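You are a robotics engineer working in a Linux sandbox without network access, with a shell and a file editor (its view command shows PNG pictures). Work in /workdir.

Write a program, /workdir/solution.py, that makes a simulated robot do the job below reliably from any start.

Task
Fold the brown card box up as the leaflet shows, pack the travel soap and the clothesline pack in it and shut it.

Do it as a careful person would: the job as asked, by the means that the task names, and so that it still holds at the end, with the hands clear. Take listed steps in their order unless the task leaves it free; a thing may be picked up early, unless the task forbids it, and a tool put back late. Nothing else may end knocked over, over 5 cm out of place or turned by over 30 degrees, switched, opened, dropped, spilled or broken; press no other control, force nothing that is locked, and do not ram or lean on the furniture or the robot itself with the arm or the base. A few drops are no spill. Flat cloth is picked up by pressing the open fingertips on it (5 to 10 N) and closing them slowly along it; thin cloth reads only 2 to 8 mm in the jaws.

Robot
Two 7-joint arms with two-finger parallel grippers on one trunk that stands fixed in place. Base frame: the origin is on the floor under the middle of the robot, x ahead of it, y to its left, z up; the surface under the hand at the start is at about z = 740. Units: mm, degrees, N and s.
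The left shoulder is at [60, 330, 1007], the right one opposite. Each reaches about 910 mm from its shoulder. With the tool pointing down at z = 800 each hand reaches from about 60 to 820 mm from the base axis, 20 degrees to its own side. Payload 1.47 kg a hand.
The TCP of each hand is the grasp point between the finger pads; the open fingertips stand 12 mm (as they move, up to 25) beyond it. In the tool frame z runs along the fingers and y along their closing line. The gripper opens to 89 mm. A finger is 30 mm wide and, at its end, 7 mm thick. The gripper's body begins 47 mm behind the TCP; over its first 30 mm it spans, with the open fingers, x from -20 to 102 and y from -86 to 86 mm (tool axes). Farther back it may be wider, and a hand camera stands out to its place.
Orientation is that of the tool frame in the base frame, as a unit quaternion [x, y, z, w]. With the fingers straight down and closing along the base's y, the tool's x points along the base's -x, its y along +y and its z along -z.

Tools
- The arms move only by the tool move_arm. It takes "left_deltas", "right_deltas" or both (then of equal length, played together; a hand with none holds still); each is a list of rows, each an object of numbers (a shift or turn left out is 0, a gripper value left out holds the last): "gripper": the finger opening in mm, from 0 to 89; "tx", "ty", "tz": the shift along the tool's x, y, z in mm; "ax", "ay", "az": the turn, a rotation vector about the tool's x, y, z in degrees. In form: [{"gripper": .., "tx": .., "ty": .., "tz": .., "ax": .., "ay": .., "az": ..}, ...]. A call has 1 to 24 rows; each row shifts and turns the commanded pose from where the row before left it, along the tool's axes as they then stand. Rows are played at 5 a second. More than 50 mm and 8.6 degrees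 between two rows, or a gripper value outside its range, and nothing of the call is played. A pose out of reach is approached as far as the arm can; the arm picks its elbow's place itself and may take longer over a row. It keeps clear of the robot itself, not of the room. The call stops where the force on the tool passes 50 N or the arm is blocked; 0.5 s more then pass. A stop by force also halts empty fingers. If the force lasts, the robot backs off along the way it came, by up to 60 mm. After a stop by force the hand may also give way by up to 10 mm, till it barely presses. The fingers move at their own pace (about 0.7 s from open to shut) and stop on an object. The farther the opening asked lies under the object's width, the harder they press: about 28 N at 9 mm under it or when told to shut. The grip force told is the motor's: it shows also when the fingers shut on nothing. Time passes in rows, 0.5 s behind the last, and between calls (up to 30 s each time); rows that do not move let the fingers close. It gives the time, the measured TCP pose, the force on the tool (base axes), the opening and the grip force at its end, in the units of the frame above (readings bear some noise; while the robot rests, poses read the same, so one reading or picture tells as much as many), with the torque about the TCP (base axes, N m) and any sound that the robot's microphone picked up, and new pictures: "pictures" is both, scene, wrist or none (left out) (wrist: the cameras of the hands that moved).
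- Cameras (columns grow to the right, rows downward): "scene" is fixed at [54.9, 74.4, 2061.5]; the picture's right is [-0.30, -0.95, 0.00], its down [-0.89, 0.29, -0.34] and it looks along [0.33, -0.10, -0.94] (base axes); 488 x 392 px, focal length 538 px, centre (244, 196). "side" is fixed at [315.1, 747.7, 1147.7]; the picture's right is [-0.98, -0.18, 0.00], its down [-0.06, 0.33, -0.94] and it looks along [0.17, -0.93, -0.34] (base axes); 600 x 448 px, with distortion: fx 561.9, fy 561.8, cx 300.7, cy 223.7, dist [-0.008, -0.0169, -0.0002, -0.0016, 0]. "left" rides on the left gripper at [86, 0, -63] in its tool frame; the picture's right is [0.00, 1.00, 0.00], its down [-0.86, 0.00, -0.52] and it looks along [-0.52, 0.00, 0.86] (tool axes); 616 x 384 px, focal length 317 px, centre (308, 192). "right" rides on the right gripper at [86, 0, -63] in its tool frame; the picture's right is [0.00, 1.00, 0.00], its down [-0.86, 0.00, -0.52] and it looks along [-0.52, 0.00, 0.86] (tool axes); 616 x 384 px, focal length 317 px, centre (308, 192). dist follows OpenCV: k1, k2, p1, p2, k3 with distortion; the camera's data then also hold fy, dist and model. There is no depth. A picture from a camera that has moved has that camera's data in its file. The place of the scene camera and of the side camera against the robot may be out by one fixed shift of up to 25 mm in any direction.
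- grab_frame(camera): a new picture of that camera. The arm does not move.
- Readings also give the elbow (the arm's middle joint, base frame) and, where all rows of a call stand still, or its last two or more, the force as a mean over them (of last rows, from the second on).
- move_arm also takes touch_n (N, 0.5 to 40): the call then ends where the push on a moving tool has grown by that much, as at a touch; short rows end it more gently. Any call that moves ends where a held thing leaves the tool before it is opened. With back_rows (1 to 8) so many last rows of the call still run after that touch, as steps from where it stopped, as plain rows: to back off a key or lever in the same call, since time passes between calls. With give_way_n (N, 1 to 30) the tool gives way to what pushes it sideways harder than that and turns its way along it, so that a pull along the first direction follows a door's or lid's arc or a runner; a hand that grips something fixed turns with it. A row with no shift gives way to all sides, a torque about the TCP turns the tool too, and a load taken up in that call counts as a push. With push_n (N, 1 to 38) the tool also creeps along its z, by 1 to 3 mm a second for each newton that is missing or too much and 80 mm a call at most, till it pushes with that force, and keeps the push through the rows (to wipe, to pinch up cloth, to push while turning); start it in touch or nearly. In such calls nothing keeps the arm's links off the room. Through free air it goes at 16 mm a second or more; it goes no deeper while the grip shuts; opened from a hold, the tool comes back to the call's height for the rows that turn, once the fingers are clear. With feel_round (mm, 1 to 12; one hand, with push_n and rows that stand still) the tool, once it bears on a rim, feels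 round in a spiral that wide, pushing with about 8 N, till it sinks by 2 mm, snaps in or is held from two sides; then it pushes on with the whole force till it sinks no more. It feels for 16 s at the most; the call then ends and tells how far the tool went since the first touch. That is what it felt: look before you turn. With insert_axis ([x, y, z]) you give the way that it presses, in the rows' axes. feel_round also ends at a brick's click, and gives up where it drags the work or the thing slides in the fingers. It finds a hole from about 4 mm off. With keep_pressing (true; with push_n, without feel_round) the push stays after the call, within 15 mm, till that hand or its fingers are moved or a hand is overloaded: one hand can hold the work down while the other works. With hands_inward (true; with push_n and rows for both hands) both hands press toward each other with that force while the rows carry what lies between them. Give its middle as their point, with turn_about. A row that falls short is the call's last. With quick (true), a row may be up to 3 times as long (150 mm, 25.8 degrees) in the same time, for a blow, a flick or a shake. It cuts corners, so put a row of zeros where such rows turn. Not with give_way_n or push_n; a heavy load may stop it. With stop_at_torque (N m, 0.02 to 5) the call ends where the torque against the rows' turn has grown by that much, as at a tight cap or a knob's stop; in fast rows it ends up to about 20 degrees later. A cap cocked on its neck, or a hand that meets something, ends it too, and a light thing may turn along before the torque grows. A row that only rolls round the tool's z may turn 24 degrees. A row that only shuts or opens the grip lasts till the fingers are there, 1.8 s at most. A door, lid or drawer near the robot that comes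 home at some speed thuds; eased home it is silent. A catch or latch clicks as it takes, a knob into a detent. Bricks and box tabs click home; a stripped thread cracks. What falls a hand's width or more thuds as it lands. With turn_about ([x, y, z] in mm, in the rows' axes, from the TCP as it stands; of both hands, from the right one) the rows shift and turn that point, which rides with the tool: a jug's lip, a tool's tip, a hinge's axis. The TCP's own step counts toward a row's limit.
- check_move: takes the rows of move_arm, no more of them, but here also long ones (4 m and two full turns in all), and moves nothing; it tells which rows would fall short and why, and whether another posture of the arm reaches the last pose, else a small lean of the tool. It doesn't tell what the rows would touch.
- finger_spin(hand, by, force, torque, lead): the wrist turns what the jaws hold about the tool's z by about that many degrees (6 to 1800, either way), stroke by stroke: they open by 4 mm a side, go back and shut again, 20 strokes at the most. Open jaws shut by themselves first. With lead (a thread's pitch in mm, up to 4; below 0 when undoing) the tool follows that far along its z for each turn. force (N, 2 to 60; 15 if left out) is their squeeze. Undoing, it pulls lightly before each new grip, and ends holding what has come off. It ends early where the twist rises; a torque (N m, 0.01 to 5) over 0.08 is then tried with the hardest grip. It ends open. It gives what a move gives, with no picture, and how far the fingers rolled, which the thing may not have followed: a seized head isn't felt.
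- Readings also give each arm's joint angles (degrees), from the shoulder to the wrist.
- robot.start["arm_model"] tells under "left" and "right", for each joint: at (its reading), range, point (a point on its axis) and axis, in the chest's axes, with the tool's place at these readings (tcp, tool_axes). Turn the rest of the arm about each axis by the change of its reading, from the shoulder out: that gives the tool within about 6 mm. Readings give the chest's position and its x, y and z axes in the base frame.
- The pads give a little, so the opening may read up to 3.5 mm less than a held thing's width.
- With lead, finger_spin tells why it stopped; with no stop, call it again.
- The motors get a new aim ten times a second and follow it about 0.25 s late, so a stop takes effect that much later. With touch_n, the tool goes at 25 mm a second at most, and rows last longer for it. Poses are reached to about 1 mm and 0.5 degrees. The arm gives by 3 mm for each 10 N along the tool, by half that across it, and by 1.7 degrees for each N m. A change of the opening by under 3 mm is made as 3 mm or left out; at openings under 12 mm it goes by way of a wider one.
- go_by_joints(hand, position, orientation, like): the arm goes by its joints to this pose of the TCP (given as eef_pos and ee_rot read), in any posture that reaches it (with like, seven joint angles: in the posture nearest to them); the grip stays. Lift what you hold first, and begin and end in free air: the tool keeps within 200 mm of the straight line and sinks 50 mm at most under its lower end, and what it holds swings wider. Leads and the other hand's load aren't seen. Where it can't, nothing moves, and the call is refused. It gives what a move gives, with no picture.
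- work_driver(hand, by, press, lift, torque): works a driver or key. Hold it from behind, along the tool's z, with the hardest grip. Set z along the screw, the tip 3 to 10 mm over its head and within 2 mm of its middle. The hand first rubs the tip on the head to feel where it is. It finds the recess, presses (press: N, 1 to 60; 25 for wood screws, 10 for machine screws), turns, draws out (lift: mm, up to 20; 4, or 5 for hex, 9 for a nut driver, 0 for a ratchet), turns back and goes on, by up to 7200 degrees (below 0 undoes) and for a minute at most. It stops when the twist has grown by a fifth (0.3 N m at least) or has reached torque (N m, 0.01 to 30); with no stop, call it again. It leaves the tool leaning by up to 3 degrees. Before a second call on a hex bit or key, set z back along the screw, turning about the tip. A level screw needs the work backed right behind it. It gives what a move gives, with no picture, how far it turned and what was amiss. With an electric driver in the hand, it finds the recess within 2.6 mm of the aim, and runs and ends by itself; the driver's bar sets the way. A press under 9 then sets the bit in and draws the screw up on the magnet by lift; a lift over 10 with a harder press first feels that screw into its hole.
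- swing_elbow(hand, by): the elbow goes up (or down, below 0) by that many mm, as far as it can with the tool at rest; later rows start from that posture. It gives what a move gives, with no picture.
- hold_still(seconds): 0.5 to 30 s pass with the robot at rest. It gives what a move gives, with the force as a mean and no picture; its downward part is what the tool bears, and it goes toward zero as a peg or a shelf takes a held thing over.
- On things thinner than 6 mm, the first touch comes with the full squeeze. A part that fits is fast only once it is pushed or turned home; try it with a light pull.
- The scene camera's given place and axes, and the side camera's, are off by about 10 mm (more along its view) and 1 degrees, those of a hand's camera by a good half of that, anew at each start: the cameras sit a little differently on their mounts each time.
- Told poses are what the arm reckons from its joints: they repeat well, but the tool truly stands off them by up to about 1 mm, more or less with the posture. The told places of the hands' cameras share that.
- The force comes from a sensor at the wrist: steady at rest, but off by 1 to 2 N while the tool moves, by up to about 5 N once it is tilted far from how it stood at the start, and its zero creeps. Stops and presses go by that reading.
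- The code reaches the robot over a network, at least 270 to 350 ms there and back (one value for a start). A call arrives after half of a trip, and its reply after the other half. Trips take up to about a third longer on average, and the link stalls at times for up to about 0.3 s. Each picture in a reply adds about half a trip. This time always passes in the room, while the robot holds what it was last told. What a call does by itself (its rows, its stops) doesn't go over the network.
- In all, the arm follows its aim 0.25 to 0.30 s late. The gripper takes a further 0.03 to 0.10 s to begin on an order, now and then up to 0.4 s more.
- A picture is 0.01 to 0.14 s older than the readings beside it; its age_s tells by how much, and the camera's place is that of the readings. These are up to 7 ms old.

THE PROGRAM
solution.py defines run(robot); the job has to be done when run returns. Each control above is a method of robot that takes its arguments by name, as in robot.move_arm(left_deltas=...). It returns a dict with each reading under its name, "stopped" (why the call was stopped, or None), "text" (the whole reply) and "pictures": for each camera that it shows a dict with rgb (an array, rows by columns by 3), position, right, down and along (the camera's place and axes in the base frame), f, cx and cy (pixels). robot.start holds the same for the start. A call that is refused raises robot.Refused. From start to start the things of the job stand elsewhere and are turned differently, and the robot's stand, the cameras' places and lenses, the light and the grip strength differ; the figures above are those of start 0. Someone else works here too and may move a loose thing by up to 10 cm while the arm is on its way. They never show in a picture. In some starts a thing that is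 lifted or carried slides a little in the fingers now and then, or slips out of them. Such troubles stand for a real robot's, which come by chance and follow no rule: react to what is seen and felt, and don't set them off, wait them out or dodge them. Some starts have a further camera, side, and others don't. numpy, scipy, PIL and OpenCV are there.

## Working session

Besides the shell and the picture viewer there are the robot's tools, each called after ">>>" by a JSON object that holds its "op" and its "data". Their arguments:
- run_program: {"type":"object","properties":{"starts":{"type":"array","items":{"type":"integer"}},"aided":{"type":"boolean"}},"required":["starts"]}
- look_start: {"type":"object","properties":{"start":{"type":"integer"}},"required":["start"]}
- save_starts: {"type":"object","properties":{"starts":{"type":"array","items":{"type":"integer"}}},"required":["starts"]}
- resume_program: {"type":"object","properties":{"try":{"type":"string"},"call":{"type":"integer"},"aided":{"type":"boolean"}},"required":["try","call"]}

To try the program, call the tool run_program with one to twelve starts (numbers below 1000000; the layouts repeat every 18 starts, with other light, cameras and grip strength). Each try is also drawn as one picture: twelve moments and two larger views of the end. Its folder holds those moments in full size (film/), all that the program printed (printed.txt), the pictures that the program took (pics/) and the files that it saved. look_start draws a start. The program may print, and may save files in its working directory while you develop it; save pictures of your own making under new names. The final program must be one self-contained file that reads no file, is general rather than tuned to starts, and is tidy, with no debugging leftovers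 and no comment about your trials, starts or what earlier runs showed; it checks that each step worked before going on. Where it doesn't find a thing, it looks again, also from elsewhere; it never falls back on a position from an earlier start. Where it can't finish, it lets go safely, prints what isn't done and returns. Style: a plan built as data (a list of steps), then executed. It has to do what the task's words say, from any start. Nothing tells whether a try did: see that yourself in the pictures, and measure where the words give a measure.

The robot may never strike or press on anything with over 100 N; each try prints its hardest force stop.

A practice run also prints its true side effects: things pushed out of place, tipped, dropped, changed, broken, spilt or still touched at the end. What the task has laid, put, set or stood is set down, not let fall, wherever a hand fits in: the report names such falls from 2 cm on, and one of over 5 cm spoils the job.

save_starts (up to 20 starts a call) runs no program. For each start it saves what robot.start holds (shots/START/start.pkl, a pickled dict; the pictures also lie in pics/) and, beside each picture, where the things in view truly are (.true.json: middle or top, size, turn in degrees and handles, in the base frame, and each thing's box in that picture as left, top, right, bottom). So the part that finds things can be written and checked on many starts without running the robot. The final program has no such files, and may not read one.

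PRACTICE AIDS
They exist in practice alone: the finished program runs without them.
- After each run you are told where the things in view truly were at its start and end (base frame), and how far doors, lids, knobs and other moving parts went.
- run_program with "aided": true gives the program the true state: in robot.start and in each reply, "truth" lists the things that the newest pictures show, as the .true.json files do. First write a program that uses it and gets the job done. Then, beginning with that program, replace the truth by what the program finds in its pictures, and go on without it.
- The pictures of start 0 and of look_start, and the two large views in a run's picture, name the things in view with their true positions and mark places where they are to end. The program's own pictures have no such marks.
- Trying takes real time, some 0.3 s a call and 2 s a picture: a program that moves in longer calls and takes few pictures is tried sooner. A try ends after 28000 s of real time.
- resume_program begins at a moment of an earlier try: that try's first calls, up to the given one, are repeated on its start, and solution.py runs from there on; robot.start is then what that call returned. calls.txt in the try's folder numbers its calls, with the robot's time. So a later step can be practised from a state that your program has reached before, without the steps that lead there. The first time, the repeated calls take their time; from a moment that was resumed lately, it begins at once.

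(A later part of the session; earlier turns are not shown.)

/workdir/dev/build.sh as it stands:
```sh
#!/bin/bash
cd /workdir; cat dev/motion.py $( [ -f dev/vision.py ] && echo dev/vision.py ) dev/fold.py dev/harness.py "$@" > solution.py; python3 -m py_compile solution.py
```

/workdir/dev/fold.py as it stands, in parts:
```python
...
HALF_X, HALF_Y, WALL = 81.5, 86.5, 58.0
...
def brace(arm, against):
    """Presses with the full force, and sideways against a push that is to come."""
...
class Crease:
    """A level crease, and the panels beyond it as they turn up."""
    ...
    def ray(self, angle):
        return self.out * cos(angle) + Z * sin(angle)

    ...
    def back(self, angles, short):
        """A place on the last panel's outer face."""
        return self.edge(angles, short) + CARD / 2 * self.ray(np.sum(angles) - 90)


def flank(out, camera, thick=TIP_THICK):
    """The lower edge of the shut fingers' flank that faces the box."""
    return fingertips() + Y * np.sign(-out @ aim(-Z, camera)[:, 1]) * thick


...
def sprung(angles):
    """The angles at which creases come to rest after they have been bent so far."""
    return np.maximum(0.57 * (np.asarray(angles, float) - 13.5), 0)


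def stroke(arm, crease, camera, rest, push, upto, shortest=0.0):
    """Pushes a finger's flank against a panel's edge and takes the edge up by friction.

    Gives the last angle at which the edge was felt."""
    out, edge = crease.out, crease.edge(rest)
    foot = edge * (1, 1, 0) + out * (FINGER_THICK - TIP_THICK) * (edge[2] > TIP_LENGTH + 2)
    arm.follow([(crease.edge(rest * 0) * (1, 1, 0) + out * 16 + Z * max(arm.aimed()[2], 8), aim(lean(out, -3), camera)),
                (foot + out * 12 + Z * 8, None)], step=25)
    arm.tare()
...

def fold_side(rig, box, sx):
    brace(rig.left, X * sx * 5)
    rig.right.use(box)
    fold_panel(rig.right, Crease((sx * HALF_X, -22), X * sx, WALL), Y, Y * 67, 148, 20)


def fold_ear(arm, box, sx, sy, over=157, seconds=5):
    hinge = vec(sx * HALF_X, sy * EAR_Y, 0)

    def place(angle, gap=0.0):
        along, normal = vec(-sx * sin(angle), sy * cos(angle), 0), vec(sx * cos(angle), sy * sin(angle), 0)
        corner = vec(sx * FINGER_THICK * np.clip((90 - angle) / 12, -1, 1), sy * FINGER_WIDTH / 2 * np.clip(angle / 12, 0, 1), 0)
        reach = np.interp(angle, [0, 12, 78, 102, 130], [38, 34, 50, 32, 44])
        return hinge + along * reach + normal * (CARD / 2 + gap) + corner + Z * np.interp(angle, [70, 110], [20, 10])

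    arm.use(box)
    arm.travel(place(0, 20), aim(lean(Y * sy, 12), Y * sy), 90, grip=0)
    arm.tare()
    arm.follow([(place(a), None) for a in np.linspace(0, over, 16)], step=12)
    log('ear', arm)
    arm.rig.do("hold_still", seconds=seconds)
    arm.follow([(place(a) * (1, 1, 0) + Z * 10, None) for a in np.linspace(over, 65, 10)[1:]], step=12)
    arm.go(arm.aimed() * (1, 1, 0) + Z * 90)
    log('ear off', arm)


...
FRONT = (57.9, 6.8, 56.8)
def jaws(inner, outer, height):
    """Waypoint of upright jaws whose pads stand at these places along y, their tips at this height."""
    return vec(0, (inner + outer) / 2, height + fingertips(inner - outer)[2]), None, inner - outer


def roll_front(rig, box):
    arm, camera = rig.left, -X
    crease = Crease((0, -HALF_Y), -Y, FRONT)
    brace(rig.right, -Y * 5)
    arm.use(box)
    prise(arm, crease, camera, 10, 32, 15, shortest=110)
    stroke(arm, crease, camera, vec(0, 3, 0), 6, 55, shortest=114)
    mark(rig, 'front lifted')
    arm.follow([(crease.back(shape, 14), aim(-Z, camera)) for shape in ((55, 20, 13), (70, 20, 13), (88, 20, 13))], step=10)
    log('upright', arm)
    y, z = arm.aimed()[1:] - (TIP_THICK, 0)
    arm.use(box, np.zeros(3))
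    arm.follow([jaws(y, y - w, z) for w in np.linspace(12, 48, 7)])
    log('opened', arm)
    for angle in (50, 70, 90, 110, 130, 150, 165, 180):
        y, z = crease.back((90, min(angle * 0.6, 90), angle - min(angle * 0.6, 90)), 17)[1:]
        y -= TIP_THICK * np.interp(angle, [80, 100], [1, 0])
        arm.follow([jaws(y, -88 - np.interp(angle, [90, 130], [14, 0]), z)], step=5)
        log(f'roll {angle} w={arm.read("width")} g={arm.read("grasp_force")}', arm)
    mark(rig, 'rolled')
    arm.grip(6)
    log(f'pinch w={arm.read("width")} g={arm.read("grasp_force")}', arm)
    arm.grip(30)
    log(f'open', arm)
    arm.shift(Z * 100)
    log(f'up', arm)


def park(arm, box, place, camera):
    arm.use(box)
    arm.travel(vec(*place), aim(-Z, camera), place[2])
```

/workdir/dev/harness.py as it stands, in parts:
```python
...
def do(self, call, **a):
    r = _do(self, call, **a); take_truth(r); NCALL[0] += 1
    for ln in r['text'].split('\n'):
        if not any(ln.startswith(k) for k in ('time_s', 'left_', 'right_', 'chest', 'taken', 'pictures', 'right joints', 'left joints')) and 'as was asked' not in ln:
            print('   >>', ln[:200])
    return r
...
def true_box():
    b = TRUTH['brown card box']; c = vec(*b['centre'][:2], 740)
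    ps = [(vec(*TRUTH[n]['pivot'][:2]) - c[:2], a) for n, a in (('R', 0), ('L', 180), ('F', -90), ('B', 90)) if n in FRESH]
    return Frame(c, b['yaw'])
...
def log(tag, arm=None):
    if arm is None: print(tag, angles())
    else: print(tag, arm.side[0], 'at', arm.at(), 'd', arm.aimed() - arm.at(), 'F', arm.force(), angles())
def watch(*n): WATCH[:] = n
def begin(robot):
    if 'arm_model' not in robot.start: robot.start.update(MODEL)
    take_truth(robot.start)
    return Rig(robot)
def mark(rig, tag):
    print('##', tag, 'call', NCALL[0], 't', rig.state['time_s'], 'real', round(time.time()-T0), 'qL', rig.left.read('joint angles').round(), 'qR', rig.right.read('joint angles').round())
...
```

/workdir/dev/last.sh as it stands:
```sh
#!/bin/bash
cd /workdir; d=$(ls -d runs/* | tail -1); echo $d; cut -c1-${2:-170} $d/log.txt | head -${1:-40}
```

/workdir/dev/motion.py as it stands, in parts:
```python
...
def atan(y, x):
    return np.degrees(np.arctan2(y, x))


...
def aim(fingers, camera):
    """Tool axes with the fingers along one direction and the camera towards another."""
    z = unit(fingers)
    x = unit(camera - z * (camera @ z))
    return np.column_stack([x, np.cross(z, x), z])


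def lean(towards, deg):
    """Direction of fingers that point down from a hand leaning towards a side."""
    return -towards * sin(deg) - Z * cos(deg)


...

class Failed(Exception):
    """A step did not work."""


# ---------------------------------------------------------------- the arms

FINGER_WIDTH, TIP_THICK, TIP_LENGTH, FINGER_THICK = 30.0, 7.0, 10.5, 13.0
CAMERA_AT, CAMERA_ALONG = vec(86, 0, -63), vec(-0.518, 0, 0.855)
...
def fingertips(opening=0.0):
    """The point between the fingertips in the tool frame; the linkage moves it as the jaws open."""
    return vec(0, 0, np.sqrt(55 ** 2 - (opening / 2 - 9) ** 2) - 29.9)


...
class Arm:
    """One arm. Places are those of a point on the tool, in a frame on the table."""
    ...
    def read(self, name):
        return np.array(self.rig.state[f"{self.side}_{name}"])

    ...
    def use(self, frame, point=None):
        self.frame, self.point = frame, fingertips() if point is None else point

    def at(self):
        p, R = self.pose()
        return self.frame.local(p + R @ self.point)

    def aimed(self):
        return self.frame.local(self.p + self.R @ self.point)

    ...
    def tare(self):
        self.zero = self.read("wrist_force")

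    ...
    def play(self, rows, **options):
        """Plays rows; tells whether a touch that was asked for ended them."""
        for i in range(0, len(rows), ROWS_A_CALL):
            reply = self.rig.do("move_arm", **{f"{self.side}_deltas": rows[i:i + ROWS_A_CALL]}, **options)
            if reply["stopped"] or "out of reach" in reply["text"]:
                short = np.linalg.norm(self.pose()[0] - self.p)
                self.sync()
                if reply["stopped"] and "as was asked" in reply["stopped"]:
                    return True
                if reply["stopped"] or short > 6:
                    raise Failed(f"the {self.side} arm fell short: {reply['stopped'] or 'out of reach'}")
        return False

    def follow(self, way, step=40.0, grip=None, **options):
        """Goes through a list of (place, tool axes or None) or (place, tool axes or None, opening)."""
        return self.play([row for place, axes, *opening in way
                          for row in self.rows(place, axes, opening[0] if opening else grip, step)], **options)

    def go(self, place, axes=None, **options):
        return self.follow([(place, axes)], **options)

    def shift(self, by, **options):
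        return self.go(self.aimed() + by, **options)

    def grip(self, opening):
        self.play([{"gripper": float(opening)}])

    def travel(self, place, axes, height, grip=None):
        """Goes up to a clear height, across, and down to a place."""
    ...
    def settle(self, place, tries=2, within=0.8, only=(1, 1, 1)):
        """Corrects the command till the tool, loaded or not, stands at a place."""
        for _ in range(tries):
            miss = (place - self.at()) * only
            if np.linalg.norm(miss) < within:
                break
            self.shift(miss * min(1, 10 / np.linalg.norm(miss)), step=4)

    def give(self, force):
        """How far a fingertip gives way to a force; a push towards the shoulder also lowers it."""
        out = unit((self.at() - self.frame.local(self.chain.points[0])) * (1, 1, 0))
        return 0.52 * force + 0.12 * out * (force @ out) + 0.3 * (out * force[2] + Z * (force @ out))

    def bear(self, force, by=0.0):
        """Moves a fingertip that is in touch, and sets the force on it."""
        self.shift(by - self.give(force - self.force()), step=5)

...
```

```bash
cd /workdir; ls runs | tail -2; grep -v -e brace runs/022*/log.txt | cut -c1-175
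```

```text
022_start14
022_start16
runs/022_start14/log.txt:goal [ 500. -180.  740.]
runs/022_start14/log.txt:dragged l at [  37.9 -145.3    2.6] d [ 5.5  1.9 -6.6] F [-3.7 -2.7  8.6]  box 509,-176,178
runs/022_start14/log.txt:dragged r at [ -7.6 195.6   1.9] d [ 2.9  2.6 -5.9] F [ 1.3 -3.6 11.3]  box 509,-176,178
runs/022_start14/log.txt:after drag  box 507,-177,179
runs/022_start14/log.txt:arc -0 r=58.0 N=10.6 T=-3.7 r at [137.3 -21.2  -1. ] d [-5.2 -0.7  1.4] F [10.6 -0.   3.7] R=-0 L=0 box 508,-178,178
runs/022_start14/log.txt:arc 6 r=57.8 N=11.8 T=1.8 r at [136.7 -21.1   5.4] d [-7.  -1.3  2.9] F [11.9 -0.9 -0.5] R=6 L=0 box 508,-178,178
runs/022_start14/log.txt:arc 13 r=57.6 N=11.7 T=3.8 r at [135.5 -21.   12. ] d [-7.4 -1.7  3.7] F [12.2 -1.1 -1.1] R=13 L=0 box 508,-178,178
runs/022_start14/log.txt:arc 23 r=57.3 N=11.9 T=4.2 r at [132.1 -21.2  21.4] d [-7.4 -1.7  3.2] F [12.6 -0.2  0.8] R=23 L=0 box 508,-178,179
runs/022_start14/log.txt:arc 37 r=57.2 N=12.1 T=3.8 r at [124.8 -20.9  33.8] d [-6.1 -1.6  0.9] F [11.9  1.   4.3] R=38 L=0 box 508,-178,179
runs/022_start14/log.txt:arc 55 r=57.1 N=13.6 T=4.2 r at [111.9 -21.   45.9] d [-3.9 -0.3 -1.7] F [11.2 -0.3  8.8] R=55 L=0 box 508,-178,179
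runs/022_start14/log.txt:over r at [39.6 45.3 29.9] d [-0.7 -0.5 -3.3] F [6.8 1.4 8. ] R=144 L=0 box 508,-178,179
runs/022_start14/log.txt:back r at [116.   45.8  43. ] d [ 0.4 -0.8  0.3] F [ 0.2  0.  -0.1] R=69 L=0 box 508,-178,179
runs/022_start14/log.txt:## side1 call 39 t 99.7 real 163 qL [44. 41.  0. 99. 43. 26. 96.] qR [ 33.  -7. -15. 154.  -3.  32. 112.]
runs/022_start14/log.txt:arc -0 r=58.0 N=12.6 T=-4.2 r at [-137.8  -21.4   -1.3] d [ 9.4  1.3 -6.4] F [-12.6  -1.    4.2] R=70 L=-0 box 508,-178,179
runs/022_start14/log.txt:arc 4 r=57.5 N=13.9 T=0.4 r at [-137.1  -20.9    3.2] d [ 8.4  0.1 -3.3] F [-13.9  -0.1   0.7] R=70 L=4 box 508,-178,179
runs/022_start14/log.txt:arc 11 r=57.3 N=12.9 T=2.7 r at [-135.9  -21.2    9.9] d [ 8.1  0.4 -3.1] F [-13.2  -0.2  -0.1] R=70 L=11 box 508,-178,179
runs/022_start14/log.txt:arc 21 r=57.2 N=13.4 T=4.0 r at [-133.1  -21.    19.3] d [ 8.6  0.3 -4.3] F [-13.9  -0.7   1.1] R=70 L=21 box 508,-178,179
runs/022_start14/log.txt:arc 33 r=57.2 N=12.5 T=4.0 r at [-127.7  -21.    30. ] d [ 9.4  0.2 -4.6] F [-12.6   1.    3.5] R=70 L=34 box 508,-178,179
runs/022_start14/log.txt:arc 52 r=57.3 N=11.6 T=3.5 r at [-115.4  -21.3   43.6] d [ 8.8  1.2 -7.4] F [-10.   -0.6   6.9] R=70 L=52 box 508,-178,179
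runs/022_start14/log.txt:arc 55 r=57.2 N=13.0 T=3.5 r at [-112.6  -21.2   45.6] d [ 9.4  1.1 -8.2] F [-10.3   0.5   8.7] R=70 L=55 box 508,-178,179
runs/022_start14/log.txt:over r at [-40.8  44.5  30.7] d [ 4.7  1.  -5.9] F [-5.2  0.2  7.6] R=70 L=142 box 508,-178,179
runs/022_start14/log.txt:back r at [-115.3   44.1   42. ] d [-1.1  0.9  1.3] F [-0.2 -0.1  0.2] R=70 L=67 box 508,-178,178
runs/022_start14/log.txt:## side2 call 61 t 160.3 real 274 qL [44. 41. -0. 98. 42. 28. 97.] qR [ 27.  34. -20. 100.  14.  48.  92.]
runs/022_start14/log.txt:   >> stops so far: 1, the hardest at 101 N
runs/022_start14/log.txt:   >> stopped in row 7 (right hand): the force on the tool passed its limit at 101 N (the readings are from after the stop); the commanded pose is now
runs/022_start16/log.txt:goal [ 497. -150.  740.]
runs/022_start16/log.txt:dragged l at [  71.7 -121.1    3. ] d [ 5.1  1.6 -7. ] F [-3.1 -3.2  9.3]  box 507,-146,175
runs/022_start16/log.txt:dragged r at [-59.2 195.7   2.7] d [ 1.2  2.4 -6.7] F [ 6.3 -0.8 14.4]  box 507,-146,175
runs/022_start16/log.txt:after drag  box 506,-147,175
runs/022_start16/log.txt:arc 0 r=58.0 N=13.5 T=-5.5 r at [137.  -21.7  -0. ] d [-8.  -0.   2.3] F [13.5  1.2  5.5] R=-0 L=0 box 507,-147,175
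runs/022_start16/log.txt:arc 6 r=58.0 N=11.1 T=1.8 r at [136.7 -21.3   5.8] d [-8.5 -0.5  4.4] F [11.2 -0.5 -0.7] R=6 L=0 box 507,-147,175
runs/022_start16/log.txt:arc 12 r=57.6 N=12.9 T=3.2 r at [135.4 -21.5  11.8] d [-9.3 -0.3  5.8] F [13.2 -1.  -0.5] R=12 L=0 box 507,-147,175
runs/022_start16/log.txt:arc 22 r=57.6 N=11.7 T=3.8 r at [132.3 -21.5  21.9] d [-8.6 -0.5  4.2] F [12.2 -0.   0.9] R=22 L=0 box 507,-147,175
runs/022_start16/log.txt:arc 36 r=57.4 N=12.1 T=3.9 r at [125.4 -21.6  33.8] d [-7.7  0.3  2.3] F [12.   0.1  4. ] R=36 L=0 box 507,-147,175
runs/022_start16/log.txt:arc 54 r=57.3 N=13.4 T=3.6 r at [112.4 -21.7  46.5] d [-5.6  1.3 -0.3] F [10.7  0.2  8.8] R=55 L=0 box 507,-147,175
runs/022_start16/log.txt:over r at [41.5 45.1 27.8] d [-5.2 -0.1  0.6] F [10.4  0.3  7.2] R=144 L=0 box 507,-147,175
runs/022_start16/log.txt:back r at [117.7  44.5  42.3] d [-1.3  0.5  1. ] F [0.  0.  0.1] R=87 L=0 box 507,-147,176
runs/022_start16/log.txt:## side1 call 39 t 101.2 real 169 qL [ 65.  43. -28. 100.  67.  41.  78.] qR [ 17.  -4.   8. 153.   1.  32. 119.]
runs/022_start16/log.txt:arc 0 r=58.0 N=11.3 T=-3.8 r at [-138.5  -20.3   -0. ] d [ 8.2  0.3 -7.3] F [-11.3  -1.2   3.8] R=87 L=0 box 507,-147,176
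runs/022_start16/log.txt:arc 4 r=57.4 N=13.1 T=1.1 r at [-137.8  -20.2    3.7] d [ 8.  -0.6 -3.9] F [-13.1  -1.2  -0.3] R=87 L=4 box 507,-147,176
runs/022_start16/log.txt:arc 11 r=57.3 N=12.4 T=2.9 r at [-136.8  -20.5   10.5] d [ 8.3 -0.8 -4.2] F [-12.7  -0.3  -0.6] R=87 L=10 box 507,-147,176
runs/022_start16/log.txt:arc 20 r=56.6 N=13.7 T=4.1 r at [-133.6  -20.4   19.4] d [ 8.6 -0.7 -5.2] F [-14.2  -1.3   0.8] R=87 L=20 box 507,-147,176
runs/022_start16/log.txt:arc 33 r=56.9 N=12.5 T=4.0 r at [-128.   -20.4   31.2] d [ 8.5 -1.2 -6.8] F [-12.6  -0.1   3.5] R=87 L=33 box 507,-147,176
runs/022_start16/log.txt:arc 50 r=57.2 N=12.0 T=3.8 r at [-117.1  -20.5   43.9] d [ 9.2 -0.8 -8.6] F [-10.7   0.5   6.8] R=87 L=50 box 507,-147,175
runs/022_start16/log.txt:arc 55 r=57.0 N=12.7 T=3.9 r at [-113.2  -20.4   46.7] d [ 9.6 -0.4 -9.4] F [-10.5  -0.2   8.2] R=87 L=55 box 507,-147,175
runs/022_start16/log.txt:over r at [-40.6  45.4  31.1] d [ 3.7 -1.  -6.9] F [-2.4  2.7 11.6] R=87 L=143 box 507,-147,175
runs/022_start16/log.txt:back r at [-115.4   46.7   43.6] d [-0.9 -1.7 -0.2] F [0.1 0.  0.1] R=87 L=71 box 507,-147,175
runs/022_start16/log.txt:## side2 call 59 t 157.7 real 272 qL [ 64.  43. -28.  99.  66.  42.  79.] qR [ 12.  32.   0. 100.   0.  48. 107.]
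runs/022_start16/log.txt:ear r at [-48.1  59.1   7.7] d [-1.9 -0.8  2.3] F [0.4 1.3 1.2] R=87 L=85 rb=-13 lb=144 rf=-13 lf=-10 box 507,-147,175
runs/022_start16/log.txt:ear off r at [-52.2 119.4  89.7] d [-0.5  0.   0.3] F [ 0.3  0.2 -0.4] R=87 L=84 rb=-13 lb=84 rf=-13 lf=-10 box 508,-147,175
runs/022_start16/log.txt:ear r at [49.8 57.8 10.2] d [ 0.1  0.6 -0.2] F [-0.7  0.5  0.3] R=84 L=84 rb=148 lb=84 rf=-13 lf=-10 box 508,-147,175
runs/022_start16/log.txt:ear off r at [ 52.4 119.3  90.8] d [ 0.2  0.2 -0.8] F [-0.1  0.3 -0.3] R=84 L=84 rb=86 lb=84 rf=-13 lf=-10 box 508,-147,175
runs/022_start16/log.txt:let go l at [ -0.3 -27.9  13.9] d [0. 0. 0.] F [0.5 0.3 0.2] R=84 L=84 rb=86 lb=84 rf=-13 lf=-10 box 507,-147,175
runs/022_start16/log.txt:ear l at [-49.4 -57.2  10.2] d [-0.5 -1.2 -0.2] F [0.8 0.3 0.4] R=84 L=86 rb=86 lb=84 rf=-13 lf=147 box 508,-147,176
runs/022_start16/log.txt:ear off l at [ -52.3 -119.2   89.8] d [-0.4 -0.3  0.2] F [ 0.3  0.3 -0.1] R=84 L=85 rb=86 lb=84 rf=-13 lf=86 box 508,-147,176
runs/022_start16/log.txt:ear l at [ 50.6 -58.1  10.6] d [-0.7 -0.3 -0.6] F [-0.4 -0.4  0. ] R=83 L=85 rb=86 lb=84 rf=149 lf=86 box 508,-147,176
runs/022_start16/log.txt:ear off l at [  53.3 -119.1   90.6] d [-0.6 -0.4 -0.6] F [ 0.2 -0.5 -0.8] R=83 L=85 rb=86 lb=84 rf=87 lf=86 box 508,-147,176
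runs/022_start16/log.txt:seat l at [ 44.8 -85.5  58. ] d [ 3.2  0.2 -3. ] F [-2.8  0.2  5.4] R=89 L=85 rb=86 lb=84 rf=87 lf=86 box 508,-147,176
runs/022_start16/log.txt:seat off l at [ 51.9 -85.8  88.8] d [0.1 0.5 1.2] F [0.2 0.1 0.1] R=88 L=85 rb=86 lb=84 rf=87 lf=86 box 508,-147,176
runs/022_start16/log.txt:seat l at [-47.1 -83.2  58. ] d [-0.9 -2.1 -3. ] F [ 2.5 -0.1  5.3] R=88 L=90 rb=86 lb=84 rf=87 lf=87 box 508,-147,176
runs/022_start16/log.txt:seat off l at [-51.5 -85.1  89.7] d [-0.5 -0.2  0.3] F [-0.1  0.3  1. ] R=88 L=88 rb=86 lb=84 rf=87 lf=85 box 508,-147,176
runs/022_start16/log.txt:## ears call 105 t 269.5 real 440 qL [ 65.  48. -41.  77.  32.  67. 108.] qR [  5.  18.   9. 134.  38.  26.  74.]
runs/022_start16/log.txt:arc 0 r=121.5 N=8.4 T=-3.8 l at [   0.5 -206.1    0.2] d [ 1.   7.5 -0.4] F [ 0.4 -8.4  3.8] R=88 L=88 rf=87 lf=85 F=0 T=-0 I=0 box 508,-147,176
runs/022_start16/log.txt:arc 4 r=120.8 N=8.0 T=0.3 l at [   0.7 -205.1    8.1] d [0.2 8.1 1.7] F [ 0.4 -8.   0.2] R=88 L=88 rf=87 lf=85 F=2 T=2 I=2 box 508,-147,176
runs/022_start16/log.txt:arc 8 r=120.4 N=8.4 T=0.3 l at [   0.5 -203.6   17.9] d [0.7 8.6 1.7] F [-0.2 -8.3  0.9] R=88 L=88 rf=87 lf=85 F=3 T=6 I=6 box 508,-147,176
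runs/022_start16/log.txt:arc 14 r=119.1 N=7.8 T=0.8 l at [   0.6 -200.    29.9] d [0.7 8.  1.4] F [-0.1 -7.7  1.2] R=88 L=88 rf=87 lf=85 F=5 T=10 I=10 box 508,-147,176
runs/022_start16/log.txt:arc 22 r=117.4 N=6.8 T=0.9 l at [   0.7 -193.5   44.2] d [1.  6.9 0.8] F [-1.  -6.7  1.7] R=88 L=88 rf=87 lf=85 F=8 T=15 I=14 box 508,-147,176
runs/022_start16/log.txt:arc 33 r=110.7 N=0.5 T=-0.0 l at [   2.1 -177.9   59.8] d [-0.4  0.6  1. ] F [-0.7 -0.4  0.3] R=88 L=88 rf=87 lf=85 F=0 T=5 I=-2 box 508,-147,176
runs/022_start16/log.txt:arc 2 r=121.5 N=6.4 T=-4.2 l at [  -0.2 -212.8    0.2] d [ 3.1  5.  -2.6] F [-1.4 -6.3  4.4] R=88 L=88 rf=87 lf=85 F=-0 T=5 I=-1 box 508,-147,176
runs/022_start16/log.txt:arc 5 r=121.0 N=4.7 T=0.4 l at [   0.1 -211.8    8.1] d [0.9 5.1 0.9] F [-0.4 -4.7  0. ] R=88 L=88 rf=87 lf=85 F=-0 T=10 I=2 box 508,-147,176
runs/022_start16/log.txt:arc 11 r=120.0 N=4.6 T=0.7 l at [   0.1 -209.1   19.6] d [0.8 4.5 0.1] F [ 0.  -4.6  0.2] R=88 L=88 rf=87 lf=85 F=3 T=13 I=4 box 508,-147,176
runs/022_start16/log.txt:arc 18 r=116.1 N=0.2 T=0.7 l at [   1.2 -201.8   32.5] d [-0.2  1.  -0.1] F [ 0.4 -0.4 -0.6] R=88 L=88 rf=87 lf=85 F=0 T=8 I=1 box 508,-147,176
runs/022_start16/log.txt:## front lifted call 127 t 303.9 real 489 qL [ 59.  30. -30. 111.  17.  46.  16.] qR [  6.  18.   9. 134.  38.  25.  75.]
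runs/022_start16/log.txt:upright l at [ -0.6 -67.5 103. ] d [0.6 1.8 0.3] F [ 0.4 -0.2 -0.2] R=88 L=88 rf=87 lf=85 F=0 T=8 I=1 box 508,-147,176
runs/022_start16/log.txt:opened l at [ -0.4 -98.  125.6] d [0.4 1.3 0.7] F [ 0.6 -0.1 -0.8] R=88 L=88 rf=87 lf=85 F=0 T=8 I=1 box 508,-147,176
runs/022_start16/log.txt:roll 50 w=41.6 g=0.0 l at [ -0.2 -82.6 115.7] d [0.2 1.3 0.2] F [ 0.4 -0.1 -0.7] R=88 L=88 rf=87 lf=85 F=0 T=8 I=1 box 508,-147,176
runs/022_start16/log.txt:roll 70 w=49.6 g=0.1 l at [ -0.6 -79.  101.1] d [0.6 2.  1.1] F [ 0.3 -0.2 -0.3] R=88 L=88 rf=87 lf=85 F=0 T=8 I=1 box 508,-147,176
runs/022_start16/log.txt:roll 90 w=57.5 g=0.1 l at [ -0.6 -74.8  85.4] d [0.6 1.5 1. ] F [ 0.9 -0.1 -0.5] R=88 L=88 rf=87 lf=85 F=0 T=8 I=1 box 508,-147,176
runs/022_start16/log.txt:roll 110 w=52.4 g=0.1 l at [ -0.7 -69.6  71.8] d [0.7 0.9 0.5] F [ 0.5 -0.2 -0.4] R=88 L=88 rf=87 lf=85 F=0 T=8 I=1 box 508,-147,176
runs/022_start16/log.txt:roll 130 w=39.6 g=0.1 l at [  0.1 -69.7  59.2] d [-0.1  1.5  1.2] F [ 0.7 -0.3 -0.4] R=88 L=88 rf=87 lf=85 F=0 T=8 I=1 box 508,-147,176
runs/022_start16/log.txt:roll 150 w=29.5 g=0.1 l at [ -0.3 -74.7  49.4] d [0.3 1.5 1.1] F [ 0.5  0.  -0.8] R=88 L=88 rf=87 lf=85 F=0 T=8 I=1 box 508,-147,176
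runs/022_start16/log.txt:roll 165 w=19.6 g=0.1 l at [ -0.6 -78.9  45.7] d [0.6 1.  0.7] F [ 0.5 -0.2 -0.4] R=88 L=88 rf=87 lf=85 F=0 T=8 I=1 box 508,-147,176
runs/022_start16/log.txt:roll 180 w=8.8 g=0.1 l at [ -0.5 -84.9  43.8] d [0.5 1.8 0.7] F [ 0.6 -0.4 -0.6] R=88 L=88 rf=87 lf=85 F=0 T=8 I=1 box 508,-147,176
runs/022_start16/log.txt:## rolled call 137 t 322.9 real 513 qL [ 62.  41. -26.  94.  22.  50.  24.] qR [  6.  18.   9. 134.  38.  25.  75.]
runs/022_start16/log.txt:pinch w=6.0 g=0.0 l at [ -0.4 -84.6  43.9] d [0.4 1.5 0.6] F [ 0.6 -0.4 -0.5] R=88 L=88 rf=87 lf=85 F=0 T=8 I=1 box 508,-147,176
runs/022_start16/log.txt:open l at [  0.  -84.7  44. ] d [-0.   1.6  0.5] F [ 0.6 -0.4 -0.5] R=88 L=88 rf=87 lf=85 F=0 T=8 I=1 box 508,-147,176
runs/022_start16/log.txt:up l at [ -0.4 -84.6 143. ] d [0.4 1.5 1.5] F [ 0.5 -0.4 -0.7] R=88 L=88 rf=87 lf=85 F=0 T=8 I=1 box 508,-147,176
```

```bash
cd /workdir; python3 - <<'EOF'
f=open('dev/fold.py').read()
a=f.index('def stroke('); b=f.index('def fold_side(')
f=f[:a]+'''def stroke(arm, crease, camera, push, upto):
    """Pushes a finger's flank against a flat panel's edge and takes the edge up by friction.

    Gives the last angle at which the edge was felt."""
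    out, edge = crease.out, crease.edge([0])
    foot = edge * (1, 1, 0)
    arm.follow([(foot + out * 16 + Z * max(arm.aimed()[2], 8), aim(lean(out, -3), camera)), (foot + out * 12 + Z * 8, None)], step=20)
    arm.tare()
    arm.bear(Z * 5, foot + out * 10 - arm.at())
    for _ in range(4):
        if abs(arm.force()[2] - 5) < 2.5:
            break
        arm.bear(Z * 5)
    arm.bear(Z * 6 + out * 6, out * ((foot - arm.at()) @ out))
    for _ in range(5):
        if np.linalg.norm(arm.force() - Z * 4 - out * push) < 2.5:
            break
        arm.bear(Z * 4 + out * push)
    slack, felt = arm.at() - edge, 0.0
    for _ in range(15):
        chord, force = arm.at() - slack - crease.at, arm.force()
        angle, radius = atan(chord[2], chord @ out), np.hypot(chord[2], chord @ out)
        log(f'arc {angle:.0f} r={radius:.1f} N={force @ crease.ray(angle):.1f} T={-force @ crease.ray(angle + 90):.1f}', arm)
        if force @ out < 1.5:
            break
        felt = angle
        if angle > upto - 6:
            break
        ahead = min(angle + 6 + angle / 3, upto)
        lift = max(-force @ crease.ray(angle + 90), 0)
        arm.bear(push * crease.ray(ahead) - lift * crease.ray(ahead + 90), radius * (crease.ray(ahead) - crease.ray(angle)))
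    return felt


def prise(arm, crease, camera, push=13.0):
    """Bends a flat panel up till its edge stays clear of the table, and sets the finger down before it."""
    clear = (crease.edge([0]) + crease.out * 16) * (1, 1, 0)
    arm.use(arm.frame, flank(crease.out, camera))
    arm.travel(clear + Z * 25, aim(-Z, camera), 110, grip=0)
    for _ in range(4):
        felt = stroke(arm, crease, camera, push, 57)
        if felt > 40:
            arm.follow([(clear + Z * arm.aimed()[2], aim(-Z, camera)), (clear + Z * 4, None)], step=20)
            return sprung(felt)
    raise Failed("a panel could not be lifted off the table")


def scoop(arm, crease, steps):
    """The fingertip's way for taking a raised edge on with the thick of the finger: (shape, force) for each step."""
    below = crease.out * (FINGER_THICK - TIP_THICK) - Z * (crease.edge(steps[0][0])[2] - 4)
    return [crease.edge(shape) + below - arm.give(crease.out * force) for shape, force in steps]


def fold_panel(arm, crease, camera, slide, over, seconds):
    """Folds a flat panel so far over that it springs back to stand upright."""
    rest = prise(arm, crease, camera)
    way = scoop(arm, crease, [([rest], 6), ([rest + 10], 6), ([47], 5), ([60], 4)])
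    way += [crease.back([a], np.interp(a, [75, 125], [18, 7])) + slide * (a > 80) for a in np.linspace(75, over, 8)]
    arm.follow([(place, None) for place in way], step=8)
    arm.settle(way[-1], tries=1)
    log('over', arm)
    arm.rig.do("hold_still", seconds=seconds)
    way = [crease.back([a], 7) + slide for a in np.linspace(over, 90, 7)[1:]]
    arm.follow([(place, None) for place in way + [way[-1] + crease.out * 24]], step=9)
    log('back', arm)


'''+f[b:]
a=f.index('def roll_front('); b=f.index('def park(')
f=f[:a]+'''def roll_front(rig, box):
    arm, camera = rig.left, -X
    crease = Crease((0, -HALF_Y), -Y, FRONT)
    brace(rig.right, -Y * 5)
    arm.use(box)
    rest = prise(arm, Crease((0, -HALF_Y - FRONT[0]), -Y, sum(FRONT[1:])), camera)
    mark(rig, 'front prised'); log(f'rest {rest}', arm)
    way = scoop(arm, crease, [((0, rest, 0), 2), ((5, 30, 10), 5), ((15, 36, 12), 5), ((35, 38, 12), 4)])
    way += [crease.back((55, 38, 12), 18) - Y * 3, crease.back((72, 38, 12), 16), crease.back((88, 38, 12), 14)]
    for place in way:
        arm.go(place, step=7)
        log('rise', arm)
    mark(rig, 'front up')
    y, z = arm.aimed()[1:] - (TIP_THICK, 0)
    arm.use(box, np.zeros(3))
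    arm.follow([jaws(y, y - w, z) for w in np.linspace(12, 54, 7)])
    log('opened', arm)
    for angle in (70, 90, 110, 130, 150, 165, 180):
        y, z = crease.back((90, min(angle * 0.7, 90), angle - min(angle * 0.7, 90)), 17)[1:]
        y -= TIP_THICK * np.interp(angle, [80, 100], [1, 0])
        arm.follow([jaws(y, -88 - np.interp(angle, [90, 130], [14, 0]), z)], step=5)
        log(f'roll {angle} w={arm.read("width")} g={arm.read("grasp_force")}', arm)
    mark(rig, 'rolled')
    arm.grip(6)
    log(f'pinch w={arm.read("width")} g={arm.read("grasp_force")}', arm)
    arm.grip(30)
    log(f'open', arm)
    arm.shift(Z * 100)
    log(f'up', arm)


'''+f[b:]
f=f.replace("arm.travel(place(0, 20), aim(lean(Y * sy, 12), Y * sy), 90, grip=0)\n    arm.tare()\n    arm.follow([(place(a), None) for a in np.linspace(0, over, 16)], step=12)",
"arm.travel(place(0, 38), aim(lean(Y * sy, 12), Y * sy), 90, grip=0)\n    arm.tare()\n    arm.follow([(place(a), None) for a in np.linspace(0, over, 16)], step=8)")
open('dev/fold.py','w').write(f)
EOF
cat > dev/t3.py <<'EOF'
def run(robot):
    rig = begin(robot); L, R = rig.left, rig.right
    rig.do('grab_frame', camera='scene'); rig.do('grab_frame', camera='left')
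    box = true_box()
    R.use(box, fingertips() + X*12*np.sign(-R.R[2,0]))
    watch('R', 'L', 'rf', 'lf', 'F', 'T', 'I')
    roll_front(rig, box)
EOF
dev/build.sh dev/t3.py
```

```text
(no output)
```

>>> {"op": "resume_program", "data": {"try": "022_start16", "call": 105, "aided": true}}

```text
start 16: the program crashed; ended at 320 s after 31 calls; force stops 0; side effects: kit box is still touched; kit box front is still touched; kit box inner is still touched; picture: runs/023_start16/film.png
truly, at the start (base frame, mm): brown card box middle [521.0, -115.0, 741.0], turned 157.0 degrees; travel soap middle [462.0, 189.0, 753.0], turned -91.0 degrees; brown card box inside top [520.0, -117.0, 743.0], turned 157.0 degrees; clothesline pack middle [552.0, 189.0, 753.0], turned -91.0 degrees; brown card box right side middle [419.0, -71.0, 741.0], turned to -0.0 degrees (shut 90.0, open 0.0); brown card box right back ear middle [375.0, -175.0, 741.0], turned to 0.0 degrees (shut 90.0, open 0.0); brown card box back wall middle [475.0, -222.0, 741.0], turned to -0.0 degrees (shut 90.0, open 0.0); blue goods tray middle [507.0, 189.0, 746.0], turned -91.0 degrees; brown card box right front ear middle [464.0, 32.0, 741.0], turned to -0.0 degrees (shut 90.0, open 0.0); brown card box front wall middle [567.0, -9.0, 741.0], turned to -0.0 degrees (shut 90.0, open 0.0); brown card box left side middle [622.0, -159.0, 741.0], turned to -0.0 degrees (shut 90.0, open 0.0); brown card box right lid wing middle [338.0, -286.0, 741.0], turned to 0.0 degrees (shut 90.0, open 0.0); brown card box left back ear middle [577.0, -263.0, 741.0], turned to 0.0 degrees (shut 90.0, open 0.0); brown card box lid middle [431.0, -323.0, 741.0], turned to 0.0 degrees (shut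 90.0, open 0.0); brown card box inner wall middle [593.0, 50.0, 741.0], turned to -0.0 degrees (shut 90.0, open 0.0); brown card box wall top middle [580.0, 21.0, 741.0], turned to -0.0 degrees (shut 90.0, open 0.0)
truly, at the end (base frame, mm): brown card box middle [508.0, -148.0, 741.0], turned 176.0 degrees; travel soap middle [462.0, 189.0, 753.0], turned -91.0 degrees; brown card box inside top [508.0, -149.0, 743.0], turned 176.0 degrees; clothesline pack middle [552.0, 189.0, 753.0], turned -91.0 degrees; brown card box inner wall middle [513.0, -79.0, 782.0], turned to 129.4 degrees (shut 90.0, open 0.0); brown card box wall top middle [515.0, -62.0, 803.0], turned to 16.0 degrees (shut 90.0, open 0.0); brown card box front wall middle [515.0, -61.0, 771.0], turned to 90.3 degrees (shut 90.0, open 0.0); brown card box left front ear middle [568.0, -69.0, 772.0], turned to 89.8 degrees (shut 90.0, open 0.0); brown card box right front ear middle [461.0, -60.0, 772.0], turned to 89.9 degrees (shut 90.0, open 0.0); brown card box right back ear middle [448.0, -228.0, 772.0], turned to 86.1 degrees (shut 90.0, open 0.0); brown card box left back ear middle [555.0, -238.0, 772.0], turned to 84.3 degrees (shut 90.0, open 0.0); brown card box back wall middle [499.0, -263.0, 741.0], turned to 0.0 degrees (shut 90.0, open 0.0); brown card box right side middle [425.0, -141.0, 771.0], turned to 87.4 degrees (shut 90.0, open 0.0); brown card box left side middle [591.0, -154.0, 771.0], turned to 86.8 degrees (shut 90.0, open 0.0); brown card box lid middle [491.0, -373.0, 741.0], turned to -0.0 degrees (shut 90.0, open 0.0); brown card box right lid wing middle [391.0, -369.0, 742.0], turned to 0.0 degrees (shut 90.0, open 0.0)
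truly, parts that move: brown card box right side turns from 90 (shut) to 0 (open) degrees: -0 at the start, -0 to 145.9 on the way, 87.4 at the end; brown card box right back ear turns from 90 (shut) to 0 (open) degrees: 0 at the start, -26.8 to 148.3 on the way, 86.1 at the end; brown card box back wall turns from 90 (shut) to 0 (open) degrees: -0 at the start, -0 to 0.3 on the way, 0 at the end; brown card box right front ear turns from 90 (shut) to 0 (open) degrees: -0 at the start, -26.9 to 149.3 on the way, 89.9 at the end; brown card box front wall turns from 90 (shut) to 0 (open) degrees: -0 at the start, -0 to 90.4 on the way, 90.3 at the end; brown card box left side turns from 90 (shut) to 0 (open) degrees: -0 at the start, -0 to 146.1 on the way, 86.8 at the end; brown card box right lid wing turns from 90 (shut) to 0 (open) degrees: 0 at the start, 0 to 0.1 on the way, 0 at the end; brown card box left back ear turns from 90 (shut) to 0 (open) degrees: 0 at the start, -27.2 to 144.5 on the way, 84.3 at the end
Traceback (most recent call last):
  File "solution.py", line 578, in run
    roll_front(rig, box)
    ~~~~~~~~~~^^^^^^^^^^
  File "solution.py", line 509, in roll_front
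    arm.follow([jaws(y, -88 - np.interp(angle, [90, 130], [14, 0]), z)], step=5)
    ~~~~~~~~~~^^^^^^^^^^^^^^^^^^^^^^^^^^^^^^^^^^^^^^^^^^^^^^^^^^^^^^^^^^^^^^^^^^
  File "solution.py", line 201, in follow
    return self.play([row for place, axes, *opening in way
           ~~~~~~~~~^^^^^^^^^^^^^^^^^^^^^^^^^^^^^^^^^^^^^^
  File "solution.py", line 196, in play
    raise Failed(f"the {self.side} arm fell short: {reply['stopped'] or 'out of reach'}")
<run_path>.Failed: the left arm fell short: stopped in row 2 (left hand): the held thing left the tool; the commanded pose is now the measured one
```

```bash
cd /workdir; dev/last.sh 60 175
```

```text
runs/023_start16
brace r at [ 0.7 39.8  3.5] d [0. 0. 0.] F [ 0.6  3.  32.6] R=88 L=88 rf=87 lf=85 F=0 T=-0 I=0 box 508,-147,176
arc 0 r=63.6 N=12.0 T=-4.7 l at [   0.4 -205.6    0.1] d [ 1.4 11.3  1. ] F [  1.5 -12.    4.7] R=88 L=88 rf=87 lf=85 F=0 T=-0 I=0 box 508,-147,176
arc 6 r=63.3 N=11.7 T=0.1 l at [   0.5 -204.8    6.8] d [ 1.4 11.8  2.3] F [  0.3 -11.6   1.1] R=88 L=88 rf=87 lf=85 F=1 T=3 I=3 box 508,-147,176
arc 14 r=62.6 N=12.9 T=1.1 l at [   0.6 -202.7   14.9] d [ 1.9 11.6  2. ] F [ -0.2 -12.7   2. ] R=88 L=88 rf=87 lf=85 F=-0 T=8 I=8 box 508,-147,176
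arc 25 r=62.3 N=12.9 T=1.7 l at [   0.5 -198.4   26.3] d [ 2.5 10.4  0.2] F [ -0.7 -12.4   3.9] R=88 L=88 rf=87 lf=85 F=-0 T=13 I=14 box 508,-148,176
arc 39 r=61.6 N=11.8 T=2.0 l at [   0.8 -189.7   39. ] d [ 2.6  8.9 -0.9] F [  0.2 -10.4   5.9] R=88 L=88 rf=87 lf=85 F=-0 T=15 I=28 box 508,-148,176
arc 59 r=60.8 N=9.5 T=1.5 l at [   0.8 -173.6   52.1] d [ 3.9  5.5 -3.5] F [-2.1 -6.3  7.3] R=88 L=88 rf=87 lf=85 F=-0 T=14 I=51 box 508,-148,176
## front prised call 18 t 296.0 real 434 qL [ 55.  32. -29. 114.  22.  40.   9.] qR [  6.  18.   9. 134.  38.  26.  75.]
rest 25.74324462606381 l at [  -1.4 -225.     4.1] d [ 1.4  1.  -0.1] F [0.5 0.6 0.6] R=88 L=88 rf=87 lf=85 F=-0 T=1 I=22 box 508,-148,176
rise l at [  -0.1 -209.2    4. ] d [0.  2.6 0.3] F [ 1.2 -1.6  1.1] R=88 L=88 rf=87 lf=85 F=-0 T=1 I=22 box 508,-148,176
rise l at [  -1.2 -195.8   26.8] d [ 1.   2.6 -0.7] F [ 1.5 -3.5  1.7] R=88 L=88 rf=87 lf=85 F=2 T=8 I=37 box 508,-148,176
rise l at [  -1.  -177.6   47.4] d [0.8 1.8 0.5] F [ 1.  -1.6  0.6] R=88 L=88 rf=87 lf=85 F=10 T=12 I=46 box 508,-148,176
rise l at [  -0.7 -145.8   73.1] d [0.5 1.1 0.1] F [-0.9 -2.2  0.8] R=88 L=88 rf=87 lf=85 F=29 T=14 I=50 box 508,-148,176
rise l at [  -0.6 -114.5   93. ] d [0.6 0.8 0.6] F [ 0.3 -1.4  0.4] R=88 L=87 rf=87 lf=86 F=56 T=11 I=41 box 508,-148,176
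rise l at [ -1.2 -81.9  98.1] d [1.2 0.2 0.3] F [ 0.6 -1.2  1.8] R=87 L=87 rf=88 lf=88 F=74 T=10 I=40 box 508,-148,176
rise l at [ -1.  -54.5  94.3] d [1.  0.8 0.3] F [ 0.7 -1.2  1.5] R=87 L=86 rf=90 lf=90 F=90 T=9 I=38 box 508,-148,176
## front up call 25 t 309.1 real 461 qL [ 64.  38. -28.  87.  18.  60.  28.] qR [  6.  18.   9. 134.  38.  26.  75.]
opened l at [ -1.4 -88.  117. ] d [ 1.4  0.3 -0.3] F [ 0.  -0.2  1.7] R=87 L=86 rf=90 lf=90 F=90 T=10 I=40 box 508,-148,176
roll 70 w=50.8 g=0.2 l at [ -0.7 -77.5 101.8] d [ 0.7  0.8 -0.3] F [ 0.5 -0.8  3.7] R=87 L=86 rf=90 lf=90 F=90 T=16 I=56 box 508,-148,176
roll 90 w=58.8 g=1.1 l at [ -1.2 -73.8  86.7] d [ 1.2  0.7 -1.4] F [ 0.1 -0.6  3.6] R=87 L=86 rf=90 lf=90 F=90 T=16 I=75 box 508,-148,176
roll 110 w=53.6 g=0.2 l at [ -1.3 -68.5  72.4] d [ 1.3 -0.  -1.4] F [ 0.5 -0.2  3.3] R=87 L=86 rf=90 lf=90 F=90 T=16 I=96 box 508,-148,176
roll 130 w=40.5 g=0.6 l at [ -0.3 -67.9  59.8] d [ 0.3 -0.2 -0.8] F [0.1 0.  3.1] R=87 L=86 rf=90 lf=90 F=90 T=14 I=120 box 508,-148,176
   >> stopped in row 2 (left hand): the held thing left the tool; the commanded pose is now the measured one
```

```bash
cd /workdir; python3 - <<'EOF'
m=open('dev/motion.py').read()
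m=m.replace('''class Failed(Exception):
    """A step did not work."""
''','''class Failed(Exception):
    """A step did not work."""


class Slipped(Failed):
    """What was between the fingers has left them."""
''')
m=m.replace('''                if reply["stopped"] or short > 6:''','''                if reply["stopped"] and "left the tool" in reply["stopped"]:
                    raise Slipped(f"the {self.side} hand lost its hold")
                if reply["stopped"] or short > 6:''')
open('dev/motion.py','w').write(m)
f=open('dev/fold.py').read()
a=f.index('def roll_front('); b=f.index('def park(')
f=f[:a]+'''def straddle(arm, inner, outer, height, tries=1):
    """Sets upright jaws across the front wall: the pads at these places along y, the tips at this height."""
    place, _, opening = jaws(inner, outer, height)
    for _ in range(3):
        try:
            arm.go(place + (arm.aimed() - arm.at()) * (np.linalg.norm(arm.force()) > 3), grip=opening, step=5)
            return arm.settle(place, tries, within=1.2)
        except Slipped:
            pass


def roll_front(rig, box):
    arm, camera = rig.left, -X
    crease = Crease((0, -HALF_Y), -Y, FRONT)
    brace(rig.right, -Y * 5)
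    arm.use(box)
    rest = prise(arm, Crease((0, -HALF_Y - FRONT[0]), -Y, sum(FRONT[1:])), camera)
    mark(rig, 'front prised'); log(f'rest {rest}', arm)
    way = scoop(arm, crease, [((0, 0, rest), 2), ((4, 10, 32), 4), ((14, 13, 38), 4), ((35, 13, 40), 3)])
    way += [crease.back((55, 12, 40), 18) - Y * 3, crease.back((72, 10, 38), 22), crease.back((88, 10, 36), 32)]
    arm.follow([(place, None) for place in way], step=8)
    log('rise', arm)
    mark(rig, 'front up')
    y, z = arm.aimed()[1:] - (TIP_THICK, 0)
    arm.use(box, np.zeros(3))
    arm.follow([jaws(y, y - w, z) for w in np.linspace(12, 32, 4)])
    log('opened', arm)
    for top, inner, reach, gap in ((20, 32, 13, 16), (45, 30, 12, 16), (70, 30, 12, 14), (92, 32, 13, 12), (90, 42, 28, 8), (90, 60, 38, 2),
                                   (90, 76, 40, 0), (90, 90, 40, 0)):
        y, z = crease.back((90, top, inner), FRONT[2] - reach)[1:]
        y -= TIP_THICK * np.interp(top + inner, [80, 100], [1, 0])
        straddle(arm, y, -88 - gap, z, 2 if reach < 20 else 0)
        log(f'roll {top} {inner} y={y:.1f} z={z:.1f} w={arm.read("width")} g={arm.read("grasp_force")}', arm)
    mark(rig, 'rolled')
    arm.grip(6)
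    log(f'pinch w={arm.read("width")} g={arm.read("grasp_force")}', arm)
    arm.grip(30)
    log(f'open', arm)
    arm.shift(Z * 100)
    log(f'up', arm)


'''+f[b:]
open('dev/fold.py','w').write(f)
EOF
dev/build.sh dev/t3.py
```

```text
(no output)
```

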